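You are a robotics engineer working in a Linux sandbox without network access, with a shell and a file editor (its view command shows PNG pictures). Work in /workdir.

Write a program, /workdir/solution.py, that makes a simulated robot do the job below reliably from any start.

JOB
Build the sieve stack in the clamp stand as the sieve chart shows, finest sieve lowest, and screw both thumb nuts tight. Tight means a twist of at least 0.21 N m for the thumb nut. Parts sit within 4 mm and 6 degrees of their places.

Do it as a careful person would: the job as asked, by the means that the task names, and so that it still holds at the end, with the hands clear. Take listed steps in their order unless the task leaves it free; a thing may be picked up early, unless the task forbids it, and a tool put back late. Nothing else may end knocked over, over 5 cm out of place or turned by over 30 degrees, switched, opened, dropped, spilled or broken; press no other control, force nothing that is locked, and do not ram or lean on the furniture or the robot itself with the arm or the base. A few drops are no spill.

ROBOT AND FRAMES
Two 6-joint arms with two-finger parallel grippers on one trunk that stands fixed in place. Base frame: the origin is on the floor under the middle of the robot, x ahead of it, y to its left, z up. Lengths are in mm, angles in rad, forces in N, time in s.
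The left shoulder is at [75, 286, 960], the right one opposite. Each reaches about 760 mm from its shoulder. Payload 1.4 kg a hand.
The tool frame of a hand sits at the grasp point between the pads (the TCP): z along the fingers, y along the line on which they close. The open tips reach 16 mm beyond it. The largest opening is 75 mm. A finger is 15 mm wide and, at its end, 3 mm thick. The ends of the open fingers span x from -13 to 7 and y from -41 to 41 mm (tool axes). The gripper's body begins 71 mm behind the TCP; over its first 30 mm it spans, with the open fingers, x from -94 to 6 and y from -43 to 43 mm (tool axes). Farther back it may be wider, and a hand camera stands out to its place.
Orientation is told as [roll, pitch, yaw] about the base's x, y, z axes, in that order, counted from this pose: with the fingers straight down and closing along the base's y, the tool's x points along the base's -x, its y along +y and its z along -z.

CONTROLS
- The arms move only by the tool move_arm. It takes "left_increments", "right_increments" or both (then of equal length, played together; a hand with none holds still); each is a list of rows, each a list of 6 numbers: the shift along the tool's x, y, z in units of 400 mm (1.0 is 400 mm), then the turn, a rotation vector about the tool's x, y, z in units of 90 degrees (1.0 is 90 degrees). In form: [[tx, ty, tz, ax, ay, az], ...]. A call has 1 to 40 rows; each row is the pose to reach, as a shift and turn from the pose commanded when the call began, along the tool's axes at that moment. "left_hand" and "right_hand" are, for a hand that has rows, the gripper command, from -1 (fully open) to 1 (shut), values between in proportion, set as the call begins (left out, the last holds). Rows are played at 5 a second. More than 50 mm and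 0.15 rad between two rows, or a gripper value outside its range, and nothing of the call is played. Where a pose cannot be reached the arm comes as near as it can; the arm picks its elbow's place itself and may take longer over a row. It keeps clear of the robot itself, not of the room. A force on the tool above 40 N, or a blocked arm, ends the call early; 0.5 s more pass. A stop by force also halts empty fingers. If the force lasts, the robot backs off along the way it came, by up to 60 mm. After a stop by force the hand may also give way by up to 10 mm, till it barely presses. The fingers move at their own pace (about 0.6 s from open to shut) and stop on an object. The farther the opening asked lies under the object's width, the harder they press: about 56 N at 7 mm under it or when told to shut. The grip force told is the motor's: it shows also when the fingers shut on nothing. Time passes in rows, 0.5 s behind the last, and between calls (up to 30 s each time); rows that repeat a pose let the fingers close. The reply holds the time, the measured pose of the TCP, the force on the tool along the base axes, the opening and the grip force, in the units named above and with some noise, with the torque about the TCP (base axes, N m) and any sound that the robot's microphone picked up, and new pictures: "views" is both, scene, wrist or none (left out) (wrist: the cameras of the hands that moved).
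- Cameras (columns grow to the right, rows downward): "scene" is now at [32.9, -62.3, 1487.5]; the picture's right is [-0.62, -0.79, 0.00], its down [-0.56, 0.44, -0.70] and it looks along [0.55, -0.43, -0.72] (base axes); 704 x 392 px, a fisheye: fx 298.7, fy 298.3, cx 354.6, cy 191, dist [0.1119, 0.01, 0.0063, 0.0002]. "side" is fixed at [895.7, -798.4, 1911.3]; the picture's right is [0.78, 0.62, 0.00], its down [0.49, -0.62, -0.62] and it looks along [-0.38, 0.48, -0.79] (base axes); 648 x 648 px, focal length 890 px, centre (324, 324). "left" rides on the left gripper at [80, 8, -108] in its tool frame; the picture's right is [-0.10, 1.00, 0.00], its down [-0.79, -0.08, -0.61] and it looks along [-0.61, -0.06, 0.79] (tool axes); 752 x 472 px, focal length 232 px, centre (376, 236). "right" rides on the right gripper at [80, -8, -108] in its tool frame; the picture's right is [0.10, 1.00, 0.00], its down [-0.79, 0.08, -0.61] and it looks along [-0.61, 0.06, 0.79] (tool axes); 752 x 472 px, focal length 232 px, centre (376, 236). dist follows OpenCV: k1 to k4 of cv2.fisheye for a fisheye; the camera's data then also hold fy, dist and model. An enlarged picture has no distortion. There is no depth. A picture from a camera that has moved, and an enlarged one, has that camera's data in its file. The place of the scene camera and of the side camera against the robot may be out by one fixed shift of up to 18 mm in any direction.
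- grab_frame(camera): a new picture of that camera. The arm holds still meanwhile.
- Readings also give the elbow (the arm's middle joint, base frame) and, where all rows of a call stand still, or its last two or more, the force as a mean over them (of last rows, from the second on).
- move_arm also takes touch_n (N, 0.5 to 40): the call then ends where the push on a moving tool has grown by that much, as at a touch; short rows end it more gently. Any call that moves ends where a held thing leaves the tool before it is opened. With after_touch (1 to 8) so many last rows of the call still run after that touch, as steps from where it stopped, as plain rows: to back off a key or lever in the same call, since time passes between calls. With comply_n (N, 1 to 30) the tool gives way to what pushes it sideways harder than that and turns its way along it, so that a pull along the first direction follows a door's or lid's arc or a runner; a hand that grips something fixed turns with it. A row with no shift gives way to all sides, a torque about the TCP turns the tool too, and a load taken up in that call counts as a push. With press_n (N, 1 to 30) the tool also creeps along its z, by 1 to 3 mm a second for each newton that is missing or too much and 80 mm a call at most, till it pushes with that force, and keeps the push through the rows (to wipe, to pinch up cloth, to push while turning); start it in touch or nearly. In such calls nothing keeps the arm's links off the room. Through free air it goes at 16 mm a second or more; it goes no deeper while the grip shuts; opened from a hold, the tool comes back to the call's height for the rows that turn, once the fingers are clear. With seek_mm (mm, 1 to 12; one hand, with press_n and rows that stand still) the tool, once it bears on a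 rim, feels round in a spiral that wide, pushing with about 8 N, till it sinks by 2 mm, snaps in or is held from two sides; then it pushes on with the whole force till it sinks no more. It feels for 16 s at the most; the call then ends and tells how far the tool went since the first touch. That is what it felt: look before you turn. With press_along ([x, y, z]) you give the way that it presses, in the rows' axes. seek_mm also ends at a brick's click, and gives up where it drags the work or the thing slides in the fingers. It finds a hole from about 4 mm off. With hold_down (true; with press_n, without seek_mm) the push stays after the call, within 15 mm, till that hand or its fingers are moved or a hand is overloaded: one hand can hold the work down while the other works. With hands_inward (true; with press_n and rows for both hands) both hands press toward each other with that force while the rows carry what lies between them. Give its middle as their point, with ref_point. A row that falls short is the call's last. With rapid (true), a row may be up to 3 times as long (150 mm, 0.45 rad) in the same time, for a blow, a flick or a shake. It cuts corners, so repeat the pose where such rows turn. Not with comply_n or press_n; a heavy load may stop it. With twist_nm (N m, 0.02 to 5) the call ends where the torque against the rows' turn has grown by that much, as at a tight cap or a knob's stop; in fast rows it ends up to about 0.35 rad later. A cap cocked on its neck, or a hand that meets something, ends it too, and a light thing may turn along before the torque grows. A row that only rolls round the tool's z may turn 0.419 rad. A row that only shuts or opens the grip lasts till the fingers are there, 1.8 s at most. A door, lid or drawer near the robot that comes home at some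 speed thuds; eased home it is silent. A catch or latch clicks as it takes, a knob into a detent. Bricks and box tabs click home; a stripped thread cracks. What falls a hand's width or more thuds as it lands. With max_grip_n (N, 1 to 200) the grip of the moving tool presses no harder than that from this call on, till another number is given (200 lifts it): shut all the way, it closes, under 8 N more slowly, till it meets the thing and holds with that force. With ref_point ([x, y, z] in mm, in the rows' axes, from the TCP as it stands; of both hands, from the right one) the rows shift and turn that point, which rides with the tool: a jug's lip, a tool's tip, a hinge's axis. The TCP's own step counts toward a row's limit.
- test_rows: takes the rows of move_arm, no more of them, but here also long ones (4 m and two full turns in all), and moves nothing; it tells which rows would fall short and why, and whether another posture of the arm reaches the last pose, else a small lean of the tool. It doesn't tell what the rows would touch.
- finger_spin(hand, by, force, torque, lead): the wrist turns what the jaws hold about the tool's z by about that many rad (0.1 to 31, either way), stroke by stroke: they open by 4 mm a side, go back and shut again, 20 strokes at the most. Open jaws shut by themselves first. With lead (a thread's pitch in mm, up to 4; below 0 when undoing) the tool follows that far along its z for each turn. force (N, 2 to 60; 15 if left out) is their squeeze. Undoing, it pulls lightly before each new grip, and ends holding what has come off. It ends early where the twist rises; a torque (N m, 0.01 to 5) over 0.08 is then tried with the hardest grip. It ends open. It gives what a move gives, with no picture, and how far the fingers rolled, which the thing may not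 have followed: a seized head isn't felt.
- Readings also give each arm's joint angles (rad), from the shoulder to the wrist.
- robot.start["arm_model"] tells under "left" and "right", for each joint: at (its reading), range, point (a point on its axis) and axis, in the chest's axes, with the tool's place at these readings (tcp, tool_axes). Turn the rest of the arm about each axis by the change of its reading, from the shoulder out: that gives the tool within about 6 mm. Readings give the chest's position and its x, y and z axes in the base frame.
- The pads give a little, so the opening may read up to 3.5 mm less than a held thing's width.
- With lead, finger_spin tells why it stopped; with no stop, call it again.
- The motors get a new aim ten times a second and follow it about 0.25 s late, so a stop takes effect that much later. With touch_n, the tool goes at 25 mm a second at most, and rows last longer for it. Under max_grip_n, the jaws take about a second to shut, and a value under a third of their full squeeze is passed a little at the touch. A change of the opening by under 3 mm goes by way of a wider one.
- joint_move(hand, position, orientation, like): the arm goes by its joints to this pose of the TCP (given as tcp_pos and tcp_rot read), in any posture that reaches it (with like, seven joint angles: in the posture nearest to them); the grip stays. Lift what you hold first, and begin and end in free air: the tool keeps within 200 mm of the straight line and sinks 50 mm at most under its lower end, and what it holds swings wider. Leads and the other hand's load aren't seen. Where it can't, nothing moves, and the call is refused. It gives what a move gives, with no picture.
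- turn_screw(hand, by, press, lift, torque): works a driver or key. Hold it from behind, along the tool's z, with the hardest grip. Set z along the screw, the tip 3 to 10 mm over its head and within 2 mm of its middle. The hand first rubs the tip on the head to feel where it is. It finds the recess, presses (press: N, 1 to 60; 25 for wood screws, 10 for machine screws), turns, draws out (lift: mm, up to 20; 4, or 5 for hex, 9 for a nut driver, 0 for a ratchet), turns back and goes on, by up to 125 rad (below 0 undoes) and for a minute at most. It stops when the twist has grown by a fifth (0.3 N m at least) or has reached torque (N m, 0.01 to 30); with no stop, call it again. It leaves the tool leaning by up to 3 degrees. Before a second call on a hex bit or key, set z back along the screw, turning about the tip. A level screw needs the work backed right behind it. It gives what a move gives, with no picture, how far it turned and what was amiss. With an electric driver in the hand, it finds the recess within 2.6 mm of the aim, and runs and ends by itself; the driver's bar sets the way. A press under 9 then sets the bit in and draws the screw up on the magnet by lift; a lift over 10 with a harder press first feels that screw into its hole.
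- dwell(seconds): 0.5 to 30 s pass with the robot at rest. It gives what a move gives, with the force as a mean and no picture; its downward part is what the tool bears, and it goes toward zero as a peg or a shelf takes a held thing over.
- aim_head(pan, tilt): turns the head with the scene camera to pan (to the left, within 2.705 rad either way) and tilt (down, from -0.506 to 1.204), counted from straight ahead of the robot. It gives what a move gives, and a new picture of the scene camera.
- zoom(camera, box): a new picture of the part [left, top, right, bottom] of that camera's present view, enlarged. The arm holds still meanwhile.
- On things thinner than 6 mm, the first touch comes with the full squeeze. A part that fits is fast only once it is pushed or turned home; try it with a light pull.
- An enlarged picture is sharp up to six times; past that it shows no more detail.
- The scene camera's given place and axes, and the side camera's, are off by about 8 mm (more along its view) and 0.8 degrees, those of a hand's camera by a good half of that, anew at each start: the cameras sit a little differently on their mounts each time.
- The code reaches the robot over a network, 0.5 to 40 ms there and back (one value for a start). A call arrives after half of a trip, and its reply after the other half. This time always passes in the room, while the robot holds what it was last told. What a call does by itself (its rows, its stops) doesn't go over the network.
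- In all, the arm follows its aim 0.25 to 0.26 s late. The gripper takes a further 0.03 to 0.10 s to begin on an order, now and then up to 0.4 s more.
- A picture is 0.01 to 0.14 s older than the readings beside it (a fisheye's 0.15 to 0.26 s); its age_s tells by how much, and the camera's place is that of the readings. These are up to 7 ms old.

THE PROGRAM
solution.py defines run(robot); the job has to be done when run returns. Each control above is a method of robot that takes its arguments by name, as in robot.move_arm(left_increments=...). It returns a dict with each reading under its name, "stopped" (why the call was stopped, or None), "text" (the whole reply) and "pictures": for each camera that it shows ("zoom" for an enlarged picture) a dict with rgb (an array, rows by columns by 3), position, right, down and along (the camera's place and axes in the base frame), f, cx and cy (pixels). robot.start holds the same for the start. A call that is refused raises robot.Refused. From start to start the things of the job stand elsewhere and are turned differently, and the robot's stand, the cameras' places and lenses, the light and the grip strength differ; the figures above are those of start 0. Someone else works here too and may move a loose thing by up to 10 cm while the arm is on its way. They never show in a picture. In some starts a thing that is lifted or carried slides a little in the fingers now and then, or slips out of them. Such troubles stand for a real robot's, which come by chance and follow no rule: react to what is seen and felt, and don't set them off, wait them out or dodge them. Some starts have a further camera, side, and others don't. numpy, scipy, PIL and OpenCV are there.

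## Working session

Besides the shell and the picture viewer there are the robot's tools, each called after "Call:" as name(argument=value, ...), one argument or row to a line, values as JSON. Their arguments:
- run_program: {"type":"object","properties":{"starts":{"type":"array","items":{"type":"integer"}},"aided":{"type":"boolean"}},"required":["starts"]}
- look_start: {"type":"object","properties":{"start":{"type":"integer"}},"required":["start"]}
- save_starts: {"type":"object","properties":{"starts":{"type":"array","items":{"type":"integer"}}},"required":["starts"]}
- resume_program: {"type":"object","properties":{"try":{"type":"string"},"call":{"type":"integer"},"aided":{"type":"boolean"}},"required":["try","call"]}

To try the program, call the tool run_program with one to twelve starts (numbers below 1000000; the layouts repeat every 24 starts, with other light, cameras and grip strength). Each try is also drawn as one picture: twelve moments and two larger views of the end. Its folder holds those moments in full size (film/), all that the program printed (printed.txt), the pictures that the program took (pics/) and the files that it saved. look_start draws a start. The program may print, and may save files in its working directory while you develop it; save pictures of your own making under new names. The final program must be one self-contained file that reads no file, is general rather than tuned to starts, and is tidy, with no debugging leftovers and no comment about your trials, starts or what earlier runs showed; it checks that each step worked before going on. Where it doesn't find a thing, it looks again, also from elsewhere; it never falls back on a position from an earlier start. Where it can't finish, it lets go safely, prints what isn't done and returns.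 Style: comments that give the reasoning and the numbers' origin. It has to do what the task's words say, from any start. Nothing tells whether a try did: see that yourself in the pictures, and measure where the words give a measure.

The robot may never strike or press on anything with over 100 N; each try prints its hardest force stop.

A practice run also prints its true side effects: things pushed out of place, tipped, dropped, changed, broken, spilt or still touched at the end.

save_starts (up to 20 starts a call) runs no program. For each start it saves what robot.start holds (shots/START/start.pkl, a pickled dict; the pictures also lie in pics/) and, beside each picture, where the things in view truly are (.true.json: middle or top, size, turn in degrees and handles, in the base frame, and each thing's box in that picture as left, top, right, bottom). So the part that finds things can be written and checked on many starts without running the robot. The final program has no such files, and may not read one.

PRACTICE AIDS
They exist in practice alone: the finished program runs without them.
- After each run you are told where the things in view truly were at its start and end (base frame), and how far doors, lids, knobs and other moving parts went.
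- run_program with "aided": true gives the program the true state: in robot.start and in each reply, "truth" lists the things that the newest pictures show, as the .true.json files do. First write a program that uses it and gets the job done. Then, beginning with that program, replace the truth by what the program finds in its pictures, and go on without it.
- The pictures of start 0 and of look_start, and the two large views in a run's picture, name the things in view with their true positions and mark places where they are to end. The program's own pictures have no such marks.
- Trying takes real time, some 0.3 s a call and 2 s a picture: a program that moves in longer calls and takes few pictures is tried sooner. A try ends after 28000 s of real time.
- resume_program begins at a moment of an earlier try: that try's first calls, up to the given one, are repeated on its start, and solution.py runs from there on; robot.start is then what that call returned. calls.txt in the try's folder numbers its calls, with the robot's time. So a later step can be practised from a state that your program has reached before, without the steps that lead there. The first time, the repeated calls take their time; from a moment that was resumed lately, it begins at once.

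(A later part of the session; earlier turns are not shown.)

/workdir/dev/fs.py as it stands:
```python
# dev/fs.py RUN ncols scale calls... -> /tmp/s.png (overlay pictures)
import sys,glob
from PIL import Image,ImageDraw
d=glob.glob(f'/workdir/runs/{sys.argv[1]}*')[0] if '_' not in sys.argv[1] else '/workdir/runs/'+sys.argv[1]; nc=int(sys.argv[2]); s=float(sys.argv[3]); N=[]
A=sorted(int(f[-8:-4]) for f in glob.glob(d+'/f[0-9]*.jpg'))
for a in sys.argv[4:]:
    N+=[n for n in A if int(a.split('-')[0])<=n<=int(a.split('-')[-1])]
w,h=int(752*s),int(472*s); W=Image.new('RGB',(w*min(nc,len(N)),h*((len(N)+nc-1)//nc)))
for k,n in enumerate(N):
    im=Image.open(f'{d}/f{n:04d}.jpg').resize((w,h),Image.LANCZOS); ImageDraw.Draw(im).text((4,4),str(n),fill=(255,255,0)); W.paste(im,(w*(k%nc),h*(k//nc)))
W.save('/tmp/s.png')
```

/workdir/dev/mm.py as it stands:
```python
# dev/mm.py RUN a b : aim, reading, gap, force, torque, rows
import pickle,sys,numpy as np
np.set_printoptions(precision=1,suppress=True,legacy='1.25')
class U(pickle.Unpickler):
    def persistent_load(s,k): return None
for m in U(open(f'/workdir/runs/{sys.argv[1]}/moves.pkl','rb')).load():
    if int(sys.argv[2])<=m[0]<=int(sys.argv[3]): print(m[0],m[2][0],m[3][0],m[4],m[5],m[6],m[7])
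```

```bash
cd /workdir && cat src/h_nuts.py src/i_run.py src/d_survey.py
```

```text
# ---------------------------------------------------------------------------
# Screwing the nuts down.
# ---------------------------------------------------------------------------

THREAD_PITCH = 1.25  # M8
NUT_TILT = 74 * DEG  # gives the longest swings, 105 to 140 degrees
NUT_OPENING = 46.0  # 9 mm of room on each side of the head while the hand swings back
TIGHT = 0.26  # N m: the 0.21 that is asked for, and twice the reading's noise on top
HOME = 0.42  # N m: as much again as rubbing on the sleeve can take before the nut is home
PIN = -20 * Z  # a command this much too low pins the stand to the bench with about 12 N


class Swing:
    """No hand can stand upright over a rod, so a nut is taken from the side and turned
    by swinging the whole hand about it, stroke by stroke, clockwise as seen from above."""

    def __init__(self, job, nut):
        self.job, self.nut = job, nut
        self.arm, arc = max(self.free_arcs(), key=lambda option: len(option[1]))
        # The wrist's play is taken up in the first 8 degrees, before the fingers shut.
        self.yaws = np.linspace(arc[0] - 8 * DEG, arc[-1], 6)
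        self.entry = arc[0] - min(45 * DEG, (arc[0] - arc[-1]) / 2)
        self.aims = []  # the commands for the turning point and for each of the yaws
        self.at_start = None  # the arm's offset and skew where a stroke begins
        self.friction = []  # the twist that the joints' friction alone shows

    def place(self):
        return compose(self.job.stand.pose, self.nut.pose)

    def grip(self, yaw, back=0):
        """The head's middle lies 10 mm up, and 3 mm beyond the TCP it is well within the pads."""
        return self.place()[0] + 10 * Z - (3 + back) * ahead(yaw), hand_axes(yaw, NUT_TILT)

    def free_arcs(self):
        job = self.job
        posts = job.posts()
        posts = posts[norm(posts[:, :2] - self.place()[0][:2]) > 6]
        yaws = job.facing() + np.arange(100, -101, -5) * DEG
        poses = [self.grip(yaw) for yaw in yaws]
        for arm in job.arms:
            free = arm.clearances(poses, NUT_OPENING, posts, job.bench) > 9
            free &= [arm.reach([pose]) > 12 for pose in poses]
            for arc in np.split(np.arange(len(yaws)), np.flatnonzero(np.diff(free)) + 1):
                yield arm, yaws[arc[free[arc]]]

    def look(self, reach=10):
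        """Correct the hand's pose by the stand and the nut, and return the nut's height over its sleeve."""
        view = self.job.sight_stand(self.arm, reach, self.place())
        nut = Part("nut", NUT, self.place())
        fit = locate(view, NUT, nut.pose, 2.5, 0.5 * DEG, 0, self.job.hiding(self.arm, nut))
        if fit.support < chance_support(NUT):
            raise Trouble("the nut is not to be seen on its rod")
        shift = fit.pose[0] - nut.pose[0]
        self.arm.correct(moved(nut.pose, flat(shift) / 2), nut.pose)
        self.nut.pose = moved(self.nut.pose, shift * Z)
        return self.nut.pose[0][2] - NUT_SEAT

    def lack(self, yaw):
        return self.grip(yaw)[0] - self.arm.pose[0]

    def sweep(self, aims, angle):
        """Command these poses in turn, at this angle a row."""
        rows = [pose for a, b in itertools.pairwise([self.arm.aim, *aims]) for pose in between(a, b, 12, angle)]
        self.arm.play(rows + rows[-1:])

    def __enter__(self):
        """Put the open fingers around the nut."""
        job, arm = self.job, self.arm
        arm.set_opening(NUT_OPENING)
        job.travel(arm, self.grip(self.entry, 70))
        job.assemble(without=self.nut)
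        job.sight_stand(arm, 25)
        arm.settle(self.grip(self.entry, 35), 2, 3)
        self.look(8)
        arm.settle(self.grip(self.entry), 2, 3)
        return self

    def rehearse(self):
        """A light push tips the stand, so the swing is first made with open
        fingers, to learn the commands that keep them centred on the nut."""
        arm = self.arm
        self.look()
        arm.move(self.grip(self.yaws[0] + 8 * DEG))
        self.aims = [arm.aim]
        for yaw in self.yaws:
            arm.move(self.grip(yaw))
            self.friction.append(arm.torque)
            self.look()
            self.aims.append(moved(arm.aim, self.lack(yaw)))
            self.at_start = self.at_start or (arm.offset, arm.skew)

    def __exit__(self, *_):
        arm = self.arm
        arm.set_opening(NUT_OPENING)
        arm.settle(self.grip(self.entry), 3, 4)
        arm.move(self.grip(self.entry, 85))
        self.job.assemble()

    def swing_back(self):
        """Go to where a stroke begins. Returns the nut's height."""
        now = heading(self.arm.aim[1])
        self.sweep([aim for aim in self.aims[::-1] if heading(aim[1]) > now], 0.14)
        self.sweep(self.aims[1:2], 0.08)
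        self.arm.offset, self.arm.skew = self.at_start
        height = self.look()
        self.at_start = self.arm.offset, self.arm.skew
        lack = self.lack(self.yaws[0])
        self.aims = [moved(aim, 0.6 * lack) for aim in self.aims]
        return height

    def shut(self, force):
        self.arm.play(self.aims[1:2] * 2)
        self.arm.play(self.aims[1:2], 0, max_grip_n=force)
        low, high = GRIPS[NUT][2]
        if not low < self.arm.gap < high:
            raise Trouble(f"the fingers read {self.arm.gap:.0f} mm on the nut")

    def stroke(self):
        """With 4 N the fingers slide on the nut sooner than drag the stand, and sinking
        by 1 mm from yaw to yaw they rather press it onto the bench than lift it."""
        self.shut(4)
        with contextlib.suppress(Slipped):
            self.sweep([moved(aim, -k * Z) for k, aim in enumerate(self.aims[2:], 1)], 0.09)
        self.arm.set_opening(NUT_OPENING)

    def run_down(self):
        """Turn the nut till it just meets its sleeve."""
        advance = THREAD_PITCH * np.ptp(self.yaws) / (2 * np.pi)
        for _ in range(2 * int((THREAD_START - NUT_SEAT) / advance)):
            height = self.swing_back()
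            if height > advance / 2:
                self.stroke()
            if height < 1.5 * advance:
                return
        raise Trouble(f"the nut stays {height:.1f} mm over its sleeve")

    def stand_turns_along(self):
        """Whether the hand has turned 5 degrees less against the stand than its motors tell."""
        self.job.sight_stand(self.arm, 15, self.place(), 3 * DEG)
        return turn_vector(self.arm.skew @ self.at_start[1].T)[2] > 5 * DEG

    def firm_stroke(self):
        """Turn with the hardest grip, and read the twist every 5 degrees, so that the
        stand cannot be turned by much more. Returns the twist if the nut got tight."""
        self.shut(200)
        self.sweep([moved(self.aims[1], PIN)], 0.06)
        for aim in [pose for a, b in itertools.pairwise(self.aims[1:]) for pose in between(a, b, 50, 5.5 * DEG)]:
            self.sweep([moved(aim, PIN)], 0.06)
            twist = self.arm.torque - np.mean(self.friction)
            tight = twist > HOME or twist > TIGHT and self.stand_turns_along()
            if tight:
                break
        self.sweep([aim], 0.06)
        self.arm.set_opening(NUT_OPENING)
        return twist if tight else None

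    def tighten(self):
        # Two turns take up far more than any slack that is left in the stack.
        for _ in range(int(4 * np.pi / np.ptp(self.yaws)) + 1):
            self.swing_back()
            twist = self.firm_stroke()
            if twist:
                print(f"A nut is tight at {twist:.2f} N m.")
                return
        raise Trouble("the twist on the nut does not rise")


def screw(job, which, *stages):
    """Take a nut, the right (0) or the left (1), through these stages."""
    with Swing(job, [part for part in job.fitted if part.shape is NUT][which]) as swing:
        swing.rehearse()
        for stage in stages:
            stage(swing)


# ---------------------------------------------------------------------------
# The whole job.
# ---------------------------------------------------------------------------

TRIES = 8


def steps_of(job):
    """The steps as (what they do, how). The bar rocks on the lid's knob, so neither nut
    gets tight before both are down; and as one gets tight, the stand may turn a little."""
    return [("find the parts", job.survey),
            *((f"fit the {name}", job.fit_next) for name, _ in SEATS),
            ("run the right nut down", lambda: screw(job, 0, Swing.run_down)),
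            ("screw the left nut tight", lambda: screw(job, 1, Swing.run_down, Swing.tighten)),
            ("find the stand again", job.survey),
            ("screw the right nut tight", lambda: screw(job, 0, Swing.tighten)),
            ("look the finished stack over", job.survey)]


def attempt(job, what, step):
    """Do a step. After a failure the hand is emptied and all is looked for anew."""
    for failures in range(TRIES):
        try:
            if failures:
                job.back_out()
                job.survey()
            step()
            return True
        except (Trouble, job.robot.Refused) as trouble:
            print(f"Could not {what}: {trouble}.")
    return False


def clear_hands(job):
    """Put down whatever is held and park the arms."""
    for step in (job.back_out, job.park_all):
        try:
            step()
        except (Trouble, job.robot.Refused) as trouble:
            print(f"Could not clear the hands: {trouble}.")


def run(robot):
    job = Job(robot)
    steps = steps_of(job)
    while steps and attempt(job, *steps[0]):
        steps.pop(0)
    clear_hands(job)
    if steps:
        print("Not done: " + ", ".join(what for what, _ in steps) + ".")
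    else:
        print("The stack is built and both nuts are tight.")
# ---------------------------------------------------------------------------
# Finding the parts with the head camera.
# ---------------------------------------------------------------------------

BENCH_AREA = (240, 720, -620, 420)  # x and y limits: what the arms can reach of a bench ahead
BENCH_HEIGHTS = np.arange(690, 871, 15)  # 15 changes a rim's size in the picture by 2 %

# The chart's order from the bottom up, and the colour of each label band in the shade.
BANDS = {"pan": (10, 8, 6), "0.125 mm sieve": (74, 63, 48), "0.25 mm sieve": (37, 18, 54),
         "0.5 mm sieve": (12, 16, 27), "1 mm sieve": (18, 27, 11), "2 mm sieve": (110, 84, 10),
         "4 mm sieve": (50, 10, 6)}

SHAPES = dict.fromkeys(BANDS, SIEVE) | {"stand": STAND, "lid": LID, "bar": BAR, "sleeve": SLEEVE, "nut": NUT}

# For each shape: the height of the face by which it is spotted from above, and
# the turn after which it looks the same again.
FACES = {SIEVE: (29, 0), STAND: (16, np.pi), BAR: (12, np.pi), LID: (8, 0), NUT: (15, 0), SLEEVE: (16, 0)}
PLAN_SCALE = 0.55  # the search runs at about 1 px a mm, the head camera's sharpness
SPOTTED = 0.44  # the support that chance can give somewhere on a whole bench


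class Part:
    def __init__(self, name, shape, pose, support=0.0):
        self.name, self.shape, self.pose, self.support = name, shape, pose, support


def fisheye_pixel(picture, point):
    x, y, z = ((point - picture["position"]) @ picture[k] for k in ("right", "down", "along"))
    angle = np.arctan2(np.hypot(x, y), z)
    angle *= 1 + sum(k * angle ** (2 * i + 2) for i, k in enumerate(picture["dist"]))
    return np.array([picture["cx"], picture["cy"]]) + picture["f"] * angle * unit(np.array([x, y]))


def plan_view(tiles, height):
    """Join pictures from one eye into one that looks straight down, at 1.6 px a mm
    on the given level. In it every level circle is a true circle."""
    k, eye, (x0, x1, y0, y1) = 1.6, tiles[0].eye, BENCH_AREA
    size = int(k * (y1 - y0)), int(k * (x1 - x0))
    u, v = np.meshgrid(np.linspace(0, size[0], 3), np.linspace(0, size[1], 3))
    marks = np.stack([x1 - (v + 0.5) / k, y1 - (u + 0.5) / k, 0 * u + height], -1).reshape(-1, 3)
    total = 0
    for tile in tiles:
        rows, columns = (np.minimum(np.arange(n), np.arange(n)[::-1]) for n in tile.rgb.shape[:2])
        fade = np.minimum(np.minimum.outer(rows, columns), 60).astype(np.float32)[..., None]
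        warp = cv2.findHomography(tile.pixels(marks), np.c_[u.ravel(), v.ravel()])[0]
        total = total + cv2.warpPerspective(np.dstack([tile.rgb * fade, fade]), warp, size)
    return View(total[..., :3] / (total[..., 3:] + 1e-6), eye, np.c_[-Y, -X, -Z],
                k * (eye[2] - height), (k * (y1 - eye[1]), k * (x1 - eye[0])))


def slide_scores(maps, pixels, normals, span):
    """The mean edge clearness under an outline, for every shift of it up to span (x, y)."""
    height, width = maps[0].shape
    total = np.zeros((2 * span[1] + 1, 2 * span[0] + 1), np.float32)
    for (u, v), k in zip((np.round(pixels).astype(int) - span).tolist(), direction_bins(normals)):
        u0, v0, u1, v1 = max(u, 0), max(v, 0), min(u + total.shape[1], width), min(v + total.shape[0], height)
        if u0 < u1 and v0 < v1:
            total[v0 - v:v1 - v, u0 - u:u1 - u] += maps[k][v0:v1, u0:u1]
    return total / max(len(pixels), 1)


def peaks(scores, count, apart):
    """The best local maxima of a map, as (score, (x, y))."""
    v, u = np.nonzero(scores >= np.maximum(cv2.dilate(scores, np.ones((2 * apart + 1,) * 2)), 1e-3))
    return [(scores[v[i], u[i]], np.array([u[i], v[i]])) for i in np.argsort(-scores[v, u])[:count]]


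def spot(view, maps, shape, bench, count):
    """Likely poses of a shape on the bench, best first, by its face seen from above."""
    (face, period), scale = FACES[shape], PLAN_SCALE
    points, tangents, _ = shape.edges((np.zeros(3), LEVEL), 1e4 * Z)
    on_face = np.abs(points[:, 2] - face) < 2.1
    middle = np.array([np.mean(BENCH_AREA[:2]), np.mean(BENCH_AREA[2:]), bench])
    span = np.array(maps[0].shape[::-1]) // 2
    mm = (view.eye[2] - bench - face) / view.f / scale
    found = []
    for yaw in np.arange(0, period + 1e-6, 2 * DEG):
        pixels, normals = view.outline((middle, turn(Z * yaw)), points[on_face][::2], tangents[on_face][::2])
        for score, at in peaks(slide_scores(maps, (pixels + 0.5) * scale - 0.5, normals, span), count, 5):
            found.append((score, (middle + view.axes[:, :2] @ (at - span) * mm, turn(Z * yaw))))
    return sorted(found, key=lambda f: -f[0])[:count]


def wall_colours(view, shape, pose, radius, heights):
    """Colours of a round part's near wall at this radius and these heights."""
    facing = bearing((view.eye - pose[0]) @ pose[1])
    points = pose[0] + np.array([radius * ahead(facing + a) + z * Z
                                 for a in np.linspace(-1, 1, 31) for z in heights]) @ pose[1].T
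    pixels = view.pixels(points)
    pixels = pixels[~shape.hides(pose, points, view.eye) & view.shows(pixels)]
    return view.colours(pixels) if len(pixels) else np.full((1, 3), 128.0)


def band_mismatch(view, pose, names):
    """How unlike the named sieves' colours a band is. Hue counts more than
    brightness, and only the best quarter counts, as lettering covers much of it."""
    band = wall_colours(view, SIEVE, pose, 27.5, (13.5, 15, 17, 19, 21, 22.5))
    apart = np.log(band + 12)[:, None] - np.log(np.array([BANDS[name] for name in names]) + 12)
    brighter = apart.mean(-1)
    return np.percentile(np.hypot(norm(apart - brighter[..., None]), 0.45 * brighter), 25, axis=0)


def colour_suits(view, shape, pose):
    """Lid and nuts are brass, with far less blue than the bench; sleeves are black."""
    if shape is SLEEVE:
        return np.median(wall_colours(view, shape, pose, 10, (5, 8, 11))) < 70
    if shape in (LID, NUT):
        wall = (12, (12, 15, 18)) if shape is LID else (14, (8, 10, 12))
        red, _, blue = np.median(wall_colours(view, shape, pose, *wall), 0)
        return blue < 0.42 * red
    return True


def bench_height(tiles):
    """The rims' known size tells how far away the bench is."""
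    view = plan_view(tiles, BENCH_HEIGHTS.mean())
    maps = view.edge_maps(PLAN_SCALE)
    rims = max((spot(view, maps, SIEVE, height, 5) for height in BENCH_HEIGHTS),
               key=lambda rims: sum(score for score, _ in rims))
    return np.median([refine(view, SIEVE, pose, pose, (20, 20, 20, 0, 0, 0)).pose[0][2]
                      for _, pose in rims])


def find_parts(tiles, bench, names, known):
    """Those of the named parts that stand upright on the bench, apart from the known ones."""
    view = plan_view(tiles, bench)
    maps = view.edge_maps(PLAN_SCALE)
    parts = []
    for shape, (_, period) in FACES.items():
        wanted = [name for name in names if SHAPES[name] is shape]
        spread = (3, 3, 0.1, 0, 0, 0.01 * period)
        likely = spot(view, maps, shape, bench, 5 if period else len(wanted) + 16) if wanted else []
        found = []
        for fit in sorted((refine(view, shape, pose, pose, spread) for _, pose in likely), key=lambda f: -f.support):
            middle = fit.pose[0][None] + 8 * Z
            taken = any(norm(fit.pose[0] - p.pose[0]) < 18 or p.shape.hides(p.pose, middle, view.eye)[0]
                        for p in known + parts + found)
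            if (len(found) < len(wanted) and not taken and fit.support > SPOTTED
                    and colour_suits(view, shape, fit.pose)):
                found.append(Part(wanted[0], shape, fit.pose, fit.support))
        if shape is SIEVE and found:
            for i, j in zip(*linear_sum_assignment([band_mismatch(view, p.pose, wanted) for p in found])):
                found[i].name = wanted[j]
        parts += found
    return parts
```

```bash
cd /workdir; ls dev; cat dev/m0.py dev/b.sh; cat dev/harness.py 2>/dev/null | head -120
```

```text
b.sh
bench.py
conv.py
db.py
decoy.py
ds.py
e1.py
e2.py
e3.py
e4.py
e5.py
e6.py
e7.py
e8.py
e9.py
ed.py
fs.py
harness.py
hz.py
kin.py
lay.py
lg.sh
m0.py
m1.py
m2.py
m3.py
m4.py
m5.py
m6.py
mk.sh
mkbench.py
mm.py
mock.py
mv.py
notes.py
pnp.py
prof.py
refit.py
sheet.py
simctl.py
tplan.py
tsurvey.py
tswing.py
util.py
v.py
xbase.py
def main(job):
    if job is None: job = Job(SPY); job.done = 0
    else: job.assemble()
    steps = steps_of(job)[job.done:]
    while steps and attempt(job, *steps[0]):
        steps.pop(0); job.done += 1; checkpoint(job)
    clear_hands(job); print('left', len(steps))
#!/bin/bash
# dev/b.sh MAIN [RUN CALL]: builds a development solution.py
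cd /workdir; { cat src/*.py dev/harness.py; if [ -n "$2" ]; then echo "RESUME = ('$2', $3)"; else echo "RESUME = None"; fi; cat dev/$1.py; } > solution.py; python3 -m py_compile solution.py
# ---- development harness (never part of the final program) ----
import pickle, io, traceback, time, os
from PIL import Image
np.set_printoptions(precision=1, suppress=True, linewidth=200, legacy='1.25')
G = globals()
_print = print; _log = open('log.txt', 'w')
def print(*a, **k):
    t = str(a[0])
    if t.startswith('Could not'): a = (SPY.n, *a)
    _print(*a, file=_log, flush=True)
    if not t.startswith(('  ', '==')) and ' PICK ' not in t: _print(*a)
SHN = {id(G[k]): k for k in ('SIEVE','LID','BAR','SLEEVE','NUT','STAND','FINGERTIPS')}
class Spy:
    def __init__(s, robot, n=0):
        s.r = robot; s.n = n; s.start = robot.start; s.Refused = robot.Refused; s.truth = robot.start.get('truth'); s.t = 0; s.last = {}; s.cost = {}
    def __getattr__(s, name):
        def call(**k):
            s.n += 1; t0 = time.time(); r = getattr(s.r, name)(**k); s.cost.setdefault(name, []).append(time.time() - t0)
            if r.get('truth') and r.get('pictures'): s.truth = r['truth']
            s.t = r.get('t', s.t)
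            if 'left_tcp_pos' in r: s.last = r
            odd = [x for x in r if 'reach' in x or 'sound' in x or 'heard' in x]
            if r.get('stopped') or odd: print(f'  !! {s.n}', r.get('stopped'), [(x[:40], str(r[x])[:80]) for x in odd])
            return r
        return call
SPY = None; T0 = time.time()
def _draw(view, shape, pose, others, im=None, col=(0,255,255)):
    im = np.ascontiguousarray(view.rgb.astype(np.uint8)).copy() if im is None else im
    P, T, _ = shape.edges(pose, view.eye, others); px, _ = view.outline(pose, P, T)
    for u, v in px[view.shows(px)]: cv2.circle(im, (int(round(u)), int(round(v))), 1, col, -1)
    return im
class _P(pickle.Pickler):
    def persistent_id(s, o):
        if o is SPY: return 'SPY'
        if id(o) in SHN: return SHN[id(o)]
        if isinstance(o, type) and G.get(o.__name__) is o and o.__module__ == Job.__module__: return o.__name__
    def reducer_override(s, o):
        if not isinstance(o, type) and type(o).__module__ == Job.__module__: return (object.__new__, (type(o),), {k: v for k, v in o.__dict__.items() if k not in ('smooth', 'maps')})
        return NotImplemented
class _U(pickle.Unpickler):
    def persistent_load(s, k): return G[k]
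def dump(o, f):
    with open(f, 'wb') as h: _P(h).dump(o)
def load(f): return _U(open(f, 'rb')).load()
_locate = locate; _last = [None, None]; FITS = []
def locate(v, shape, guess, reach, tilt, yaw=0.0, others=()):
    t0 = time.time(); fit = _locate(v, shape, guess, reach, tilt, yaw, others)
    nm = SHN.get(id(shape), 'ASM'); extra = ''; drawn = shape
    at = np.zeros(3) if nm not in ('ASM', 'STAND') else Z * np.clip(v.eye[2] - 50 - guess[0][2], 0, 240)
    if nm == 'ASM' and fit.slides is not None:
        drawn = Shape(shape.bodies, shape.step, (), shape.places + fit.slides); extra = f'top {(guess[1] @ drawn.places[min(len(drawn.places) - 1, 11)])[:2]}'
    print(f'  {SPY.n} {nm} r{reach:g} s{fit.support:.2f} d', fit.pose[0] + fit.pose[1] @ at - guess[0] - guess[1] @ at, 'a', turn_vector(fit.pose[1] @ guess[1].T) / DEG, extra, f'{time.time()-t0:.1f}s')
    im = _draw(v, drawn, fit.pose, others, _last[1] if _last[0] == SPY.n else None, (255,0,255) if _last[0] == SPY.n else (0,255,255)); _last[:] = SPY.n, im
    Image.fromarray(im[::-1, ::-1]).save(f'f{SPY.n:04d}.jpg', quality=80)
    FITS.append(dict(n=SPY.n, sum=int(v.rgb.astype(np.int64).sum()), cam=(v.eye, v.axes, v.f, v.centre), shape=_desc(shape), guess=guess, reach=reach, tilt=tilt, yaw=yaw, others=[(_desc(s), p) for s, p in others], pose=fit.pose, support=fit.support, slides=fit.slides))
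    return fit
def _desc(s):
    if id(s) in SHN: return SHN[id(s)]
    if type(s.bodies[0]) is Hull:
        P = s.bodies[1].planes; return ('GRIPPER', 2 * P[np.argmin(P[:, 1]), 3])
    return ('ASM', [(next(k for k in SHN.values() if G[k].bodies[0] is b), at.copy()) for b, at in zip(s.bodies[4:], s.places[4:])])
def tr(names, near):
    C = [t for t in SPY.truth or [] if any(n in t['name'] for n in names)]
    return min(C, key=lambda t: norm(np.array(t['centre']) - near)) if C else None
def wrap_method(cls, name, before=None, after=None):
    f = getattr(cls, name, None)
    if f is None: return
    def g(s, *a, **k):
        if before: before(s, *a, **k)
        r = f(s, *a, **k)
        if after: after(s, r, *a, **k)
        return r
    setattr(cls, name, g)
def _fit_after(job, miss, arm, seat, *a):
    p = compose(arm.pose, arm.hold); nm = arm.held.name.split()[-1]
    t = tr(['test sieve' if nm == 'sieve' else nm], p[0]); s = tr(['clamp stand'], p[0]); extra = ''
    if t and s:
        T = np.array(t['centre'], float) - t['size'][2] / 2 * Z - np.array([*s['centre'][:2], 775]); extra = f"true {T - (seat[0] - job.stand.pose[0])} tilt {t.get('tilt')} yaw {t['yaw']} stand {s['centre'][:2]} {s['yaw']} {s.get('tilt')}"
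    print(f'  {SPY.n} miss', miss, f'lean {lean(p[1])/DEG:.1f} gap {arm.gap}', extra)
wrap_method(Job, 'sight_fit', after=_fit_after)
wrap_method(Job, 'pick', before=lambda j, c, p: print(f'{SPY.n} t={SPY.t:.0f} PICK {p.name}', p.pose[0], f'{c.arm.name} tilt {c.tilt/DEG:.0f} yaw {c.pick_yaw/DEG:.0f}/{c.place_yaw/DEG:.0f} ease {c.ease:.0f}'),
            after=lambda j, r, c, p: print(f'  held gap {c.arm.gap} hold', c.arm.hold[0], 'offset', c.arm.offset, 'skew', turn_vector(c.arm.skew) / DEG))
wrap_method(Job, 'survey', after=lambda j, r, *a, **k: print(f'  {SPY.n}', "survey", len(j.loose), 'of', len(j.to_fit), 'bench', round(j.bench, 1), j.stand.pose[0]))
wrap_method(Arm, 'lower', after=lambda a, r, goal, *x, **k: print(f'  {SPY.n} lowered', a.pose[0] - goal[0], 'cmd', a.aim[0] - a.reading[0]))
MOVES = []
wrap_method(Arm, 'play', after=lambda a, r, aims, *x, **k: MOVES.append((SPY.n, a.name, a.aim, a.reading, a.gap, SPY.last[a.name + '_force'], SPY.last[a.name + '_wrist_torque'], len(aims))))
def checkpoint(job):
    dump(job, f'state{SPY.n:04d}.pkl'); print(f'== checkpoint {SPY.n} t {SPY.t:.0f} wall {time.time() - T0:.0f}')
def tru(p):
    t = tr(['nut'], p); s = tr(['clamp stand'], p)
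    return f"nut {t and (t['centre'], t['yaw'])} st {s and (s['centre'][:2], s['yaw'], s.get('tilt'))}".replace('.0', '')
wrap_method(Swing, 'swing_back', after=lambda s, h: print(f'  {SPY.n} h {h:.2f}', s.lack(s.yaws[0]), tru(s.place()[0])))
wrap_method(Swing, 'rehearse', after=lambda s, h: print(f'  {SPY.n} rehearsed', s.arm.name, s.yaws / DEG, s.friction))
def run(robot):
    global SPY
    SPY = Spy(robot, RESUME[1] if RESUME else 0)
    try:
        main(load(f'/workdir/runs/{RESUME[0]}/state{RESUME[1]:04d}.pkl') if RESUME else None)
    except Exception: print(traceback.format_exc()[-900:])
    dump(FITS, 'fits.pkl'); dump(MOVES, 'moves.pkl'); print('calls', SPY.n, 't', SPY.t, 'wall', round(time.time() - T0), {k: (len(v), round(sum(v))) for k, v in SPY.cost.items()})
```

```bash
cd /workdir && cp -r src src_old5 && grep -n "!!\|Could not\|PICK" runs/036_start52/log.txt | head -40; tail -3 runs/036_start55/log.txt; ls runs/036_start55 | grep -v '^f0\|^f1' | head -40
```

```text
9:22 t=41 PICK pan [505.5 130.2 772.3] left tilt 44 yaw -21/-7 ease 14
31:54 t=105 PICK 0.125 mm sieve [401.4 136.8 772.3] left tilt 42 yaw -26/-7 ease 14
58:87 t=143 PICK 0.25 mm sieve [ 544.5 -225.   772.3] right tilt 38 yaw 9/9 ease 16
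82:121 t=192 PICK 0.5 mm sieve [539.2 224.2 772.3] left tilt 38 yaw -9/-7 ease 16
106:153 t=239 PICK 1 mm sieve [391.9  46.1 772.3] left tilt 38 yaw -37/-3 ease 15
127:178 t=273 PICK 2 mm sieve [ 514.2 -125.6  772.3] right tilt 38 yaw 14/13 ease 15
157:212 t=323 PICK 4 mm sieve [442.6 232.1 772.3] left tilt 38 yaw -10/-15 ease 16
181:242 t=370 PICK lid [ 367.6 -324.5  772.3] right tilt 42 yaw -5/21 ease 16
203:268 t=408 PICK bar [367.6 -93.6 772.3] left tilt 38 yaw 268/-19 ease 13
224:295 t=455 PICK bar [511.3   0.9 976.3] right tilt 78 yaw -19/91 ease 13
262:346 t=518 PICK sleeve [ 363.2 -228.5  772.3] right tilt 42 yaw 13/28 ease 15
266:  !! 355 stopped in row 1 (right hand): the force on the tool passed its limit at 40 N (the readings are from after the stop); the commanded pose is now the measured one []
267:355 Could not fit the sleeve: the right arm was stopped (stopped in row 1 (right hand): the force on the tool passed its limit at 40 N (the readings are from after the stop); the commanded pose is now the measured one).
277:387 t=589 PICK sleeve [ 444.6 -188.5  772.3] right tilt 42 yaw 16/28 ease 15
278:  !! 388 None [('heard', 'thud, thud, thud')]
299:419 Could not fit the sleeve: the sleeve is not to be seen.
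307:450 Could not fit the sleeve: the sleeve is not to be seen.
316:481 Could not fit the sleeve: the sleeve is not to be seen.
325:512 Could not fit the sleeve: the sleeve is not to be seen.
333:543 Could not fit the sleeve: the sleeve is not to be seen.
341:574 Could not fit the sleeve: the sleeve is not to be seen.
349:605 Could not fit the sleeve: the sleeve is not to be seen.
357:636 Could not fit the sleeve: the sleeve is not to be seen.
== checkpoint 1241 t 2015 wall 2859
left 0
calls 1244 t 2032.1 wall 2866 {'move_arm': (898, 2260), 'aim_head': (4, 10), 'zoom': (342, 293)}
calls.txt
film
film.png
fits.pkl
log.txt
moves.pkl
pics
printed.txt
solution.py
state0022.pkl
state0065.pkl
state0091.pkl
state0121.pkl
state0148.pkl
state0178.pkl
state0206.pkl
state0238.pkl
state0272.pkl
state0336.pkl
state0369.pkl
state0571.pkl
state0607.pkl
state0641.pkl
state0820.pkl
state1119.pkl
state1137.pkl
state1223.pkl
state1241.pkl
```

```bash
cd /workdir && grep -n "checkpoint\|PICK\|Could" runs/036_start55/log.txt | head -60
```

```text
8:== checkpoint 22 t 46 wall 70
9:22 t=46 PICK pan [567.3 199.7 781.5] left tilt 42 yaw -11/-12 ease 14
51:== checkpoint 65 t 116 wall 128
52:65 t=116 PICK 0.125 mm sieve [413.6 201.5 781.5] left tilt 42 yaw -16/-8 ease 15
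72:== checkpoint 91 t 149 wall 160
73:91 t=149 PICK 0.25 mm sieve [ 584.8 -220.3  781.5] right tilt 44 yaw 2/8 ease 15
96:== checkpoint 121 t 194 wall 204
97:121 t=194 PICK 0.5 mm sieve [580.9 297.4 781.5] left tilt 38 yaw -0/-8 ease 16
117:== checkpoint 148 t 237 wall 240
118:148 t=237 PICK 1 mm sieve [ 561.1 -121.1  781.5] right tilt 50 yaw 27/8 ease 13
141:== checkpoint 178 t 282 wall 276
142:178 t=282 PICK 2 mm sieve [ 420.8 -281.5  781.5] right tilt 50 yaw 3/12 ease 13
165:== checkpoint 206 t 322 wall 314
166:206 t=322 PICK 4 mm sieve [438.2 289.2 781.5] left tilt 38 yaw -2/-16 ease 16
186:== checkpoint 238 t 370 wall 355
187:238 t=370 PICK lid [ 418.6 -153.1  781.5] left tilt 38 yaw -52/-24 ease 14
210:== checkpoint 272 t 409 wall 401
211:272 t=409 PICK bar [414.4 -34.6 781.5] left tilt 40 yaw 273/-10 ease 13
229:295 t=442 PICK bar [564.7  64.5 985.5] right tilt 80 yaw -10/90 ease 13
259:== checkpoint 336 t 495 wall 492
260:336 t=495 PICK sleeve [488.   51.9 781.5] left tilt 48 yaw -30/-30 ease 13
280:== checkpoint 369 t 536 wall 540
281:369 t=536 PICK sleeve [ 491.3 -226.6  781.5] left tilt 52 yaw -51/-19 ease 7
341:457 Could not fit the sleeve: the sleeve stops 31 mm from its seat.
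348:488 t=661 PICK sleeve [ 498.3 -234.8  781.5] right tilt 38 yaw 8/55 ease 18
355:514 t=722 PICK sleeve [413.6 201.5 781.5] left tilt 40 yaw -16/-19 ease 15
391:== checkpoint 571 t 780 wall 837
392:571 t=780 PICK nut [ 489.  -122.8  781.5] right tilt 50 yaw 22/31 ease 14
418:== checkpoint 607 t 823 wall 890
419:607 t=823 PICK nut [487.5 135.2 781.5] left tilt 40 yaw -21/-19 ease 15
442:== checkpoint 641 t 864 wall 937
527:== checkpoint 820 t 1267 wall 1458
628:== checkpoint 1119 t 1825 wall 2511
634:== checkpoint 1137 t 1858 wall 2562
660:== checkpoint 1223 t 1980 wall 2809
666:== checkpoint 1241 t 2015 wall 2859
```

```bash
cd /workdir && sed -n 262,268p runs/036_start52/log.txt | cut -c1-250; python3 dev/mm.py 036_start52 346 357; sed -n 345,358p runs/036_start52/calls.txt | cut -c1-200
```

```text
346 t=518 PICK sleeve [ 363.2 -228.5  772.3] right tilt 42 yaw 13/28 ease 15
  349 SLEEVE r25 s0.76 d [-10.8  -2.2  -7.7] a [-2.3  2.4 -0. ]  0.1s
  351 SLEEVE r7 s0.68 d [ 1.7  1.1 -0.8] a [-2.5  2.4 -0. ]  0.1s
  353 SLEEVE r5 s0.67 d [ 1.8  2.3 -0.5] a [-2.3  2.4  0. ]  0.1s
  !! 355 stopped in row 1 (right hand): the force on the tool passed its limit at 40 N (the readings are from after the stop); the commanded pose is now the measured one []
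355 Could not fit the sleeve: the right arm was stopped (stopped in row 1 (right hand): the force on the tool passed its limit at 40 N (the readings are from after the stop); the commanded pose is now the measured one).
  370 ASM r45 s0.65 d [12.  16.2 -8.5] a [ 3.7  0.8 -2. ] top [2.2 0.9] 4.4s
347 [528.3 -87.1 993.3] [529.5 -86.1 991.2] 44.0 [-2.3, 1.5, 0.4] [-0.05, -0.01, 0.0] 3
348 [ 371.6 -222.2  843.4] [ 374.4 -219.1  844. ] 44.0 [1.7, 0.3, -0.2] [0.08, -0.02, 0.0] 16
350 [ 365.  -225.1  808.9] [ 362.5 -223.7  807.6] 44.0 [-0.4, -0.1, 1.1] [0.04, 0.07, 0.03] 5
352 [ 366.5 -222.9  780.5] [ 364.1 -221.9  780.2] 44.0 [0.6, -1.0, 1.6] [0.0, 0.03, 0.01] 5
354 [ 369.7 -221.7  780.2] [ 366.6 -221.5  778.2] 44.0 [-1.7, -0.1, 1.3] [0.03, 0.05, 0.04] 2
356 [ 368.5 -221.5  835.6] [ 368.7 -221.   832.7] 18.3 [0.3, -0.5, -1.5] [0.0, -0.04, 0.01] 6
357 [ 169.9 -450.  1000.7] [ 171.7 -450.  1001.8] 18.3 [-1.0, 1.5, -1.9] [0.01, -0.04, -0.03] 23
345 518.2 s move_arm
346 518.2 s zoom
347 522.7 s move_arm
348 526.4 s move_arm
349 526.4 s zoom
350 528.1 s move_arm
351 528.1 s zoom
352 529.8 s move_arm
353 529.8 s zoom
354 530.8 s move_arm
355 531.6 s move_arm
356 533.3 s move_arm
357 538.5 s move_arm
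358 539.4 s move_arm
```

```bash
cd /workdir && sed -n 442,670p runs/036_start55/log.txt | grep -v "ASM\|NUT r" | cut -c1-200; python3 dev/fs.py 036_start52 2 0.7 349-354
```

```text
== checkpoint 641 t 864 wall 937
  662 rehearsed right [ 81.5  60.1  38.7  17.3  -4.1 -25.5] [0.03, 0.0, 0.02, 0.02, 0.03, 0.04]
  665 h 7.02 [ 0.8 -0.6 -0.4] nut None st None
  672 h 6.70 [-1.1 -0.   0.5] nut None st None
  679 h 6.46 [ 0.1  0.  -1.6] nut None st None
  686 h 6.15 [ 0.   0.1 -1.1] nut None st None
  693 h 5.75 [ 0.1 -0.8 -0.5] nut None st None
  700 h 5.41 [-0.2  0.5 -0. ] nut None st None
  707 h 5.16 [-0.2  0.2 -0.5] nut None st None
  714 h 4.83 [ 0.7  0.5 -0.1] nut None st None
  721 h 4.46 [-0.8 -0.4 -0.4] nut None st None
  728 h 4.20 [0.2 0.5 0.3] nut None st None
  735 h 3.90 [-0.5 -0.6 -0.9] nut None st None
  742 h 3.55 [ 0.3 -0.1 -1. ] nut None st None
  749 h 3.20 [-0.4  0.7 -0.9] nut None st None
  756 h 2.97 [ 0.6 -0.2 -0.2] nut None st None
  763 h 2.61 [-0.   0.5 -0.7] nut None st None
  770 h 2.31 [ 0.2 -0.6 -0.5] nut None st None
  777 h 1.92 [-1.7  0.9 -1.1] nut None st None
  784 h 1.61 [ 0.6 -0.1  0.4] nut None st None
  791 h 1.28 [-0.7  0.3 -0.5] nut None st None
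  798 h 0.92 [ 1.1  0.1 -0.5] nut None st None
  805 h 0.67 [-0.4  0.2  0.1] nut None st None
  812 h 0.30 [ 0.1 -0.5 -0.9] nut None st None
== checkpoint 820 t 1267 wall 1458
  841 rehearsed left [ 36.5  12.1 -12.3 -36.7 -61.1 -85.5] [0.02, 0.05, 0.06, 0.02, 0.03, 0.02]
  844 h 7.04 [-1.  -0.6  0.5] nut None st None
  851 h 6.85 [-0.  -0.5 -0.1] nut None st None
  858 h 6.50 [ 1.  -0.5 -0.5] nut None st None
  865 h 6.13 [ 0.4 -0.5 -0.5] nut None st None
  872 h 5.74 [ 0.4  0.4 -0.6] nut None st None
  879 h 5.41 [ 0.5  0.5 -0.4] nut None st None
  886 h 4.99 [ 0.8  0.1 -1.3] nut None st None
  893 h 4.63 [-0.   0.9 -0.8] nut None st None
  900 h 4.31 [ 1.2 -0.6  0.1] nut None st None
  907 h 3.97 [-0.3 -0.3  0. ] nut None st None
  914 h 3.59 [ 0.7 -0.4  0.1] nut None st None
  !! 917 stopped in row 5 (left hand): the held thing left the tool; the commanded pose is now the measured one []
  921 h 3.62 [-1.3 -1.1 -0.6] nut None st None
  928 h 3.33 [ 0.6 -0.6  0.3] nut None st None
  935 h 2.96 [-0.2  0.2 -1. ] nut None st None
  942 h 2.63 [ 0.6 -0.4 -0.9] nut None st None
  949 h 2.24 [ 0.4 -0.4  0.1] nut None st None
  956 h 1.98 [-0.   0.7 -0.6] nut None st None
  963 h 1.61 [ 0.4  0.1 -1.4] nut None st None
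  !! 966 stopped in row 12 (left hand): the held thing left the tool; the commanded pose is now the measured one []
  970 h 1.44 [-1.4 -0.5 -0.4] nut None st None
  977 h 1.17 [-0.7 -0.2 -0.9] nut None st None
  984 h 0.75 [ 0.8 -0.5 -0.9] nut None st None
  991 h 0.36 [ 0.2 -0.3 -0.5] nut None st None
  998 h -0.02 [ 0.7  0.6 -0.2] nut None st None
  1031 h -0.30 [ 6.3  2.7 -1.3] nut None st None
  1064 h -0.41 [ 9.1  5.7 -1.2] nut None st None
  1097 h -0.39 [11.9  5.5 -1.2] nut None st None
A nut is tight at 0.53 N m.
== checkpoint 1119 t 1825 wall 2511
  1137 survey 0 of 0 bench 781.5 [573.6  76.7 781.5]
== checkpoint 1137 t 1858 wall 2562
  1162 rehearsed left [ 24.1   0.7 -22.7 -46.1 -69.5 -92.9] [0.01, 0.01, 0.01, 0.03, 0.0, 0.04]
  1165 h 0.13 [ 0.2  0.7 -0.3] nut None st None
  1198 h -0.04 [ 0.3  0.5 -1.5] nut None st None
A nut is tight at 0.68 N m.
== checkpoint 1223 t 1980 wall 2809
  1241 survey 0 of 0 bench 781.5 [574.   76.6 781.5]
== checkpoint 1241 t 2015 wall 2859
left 0
calls 1244 t 2032.1 wall 2866 {'move_arm': (898, 2260), 'aim_head': (4, 10), 'zoom': (342, 293)}
```

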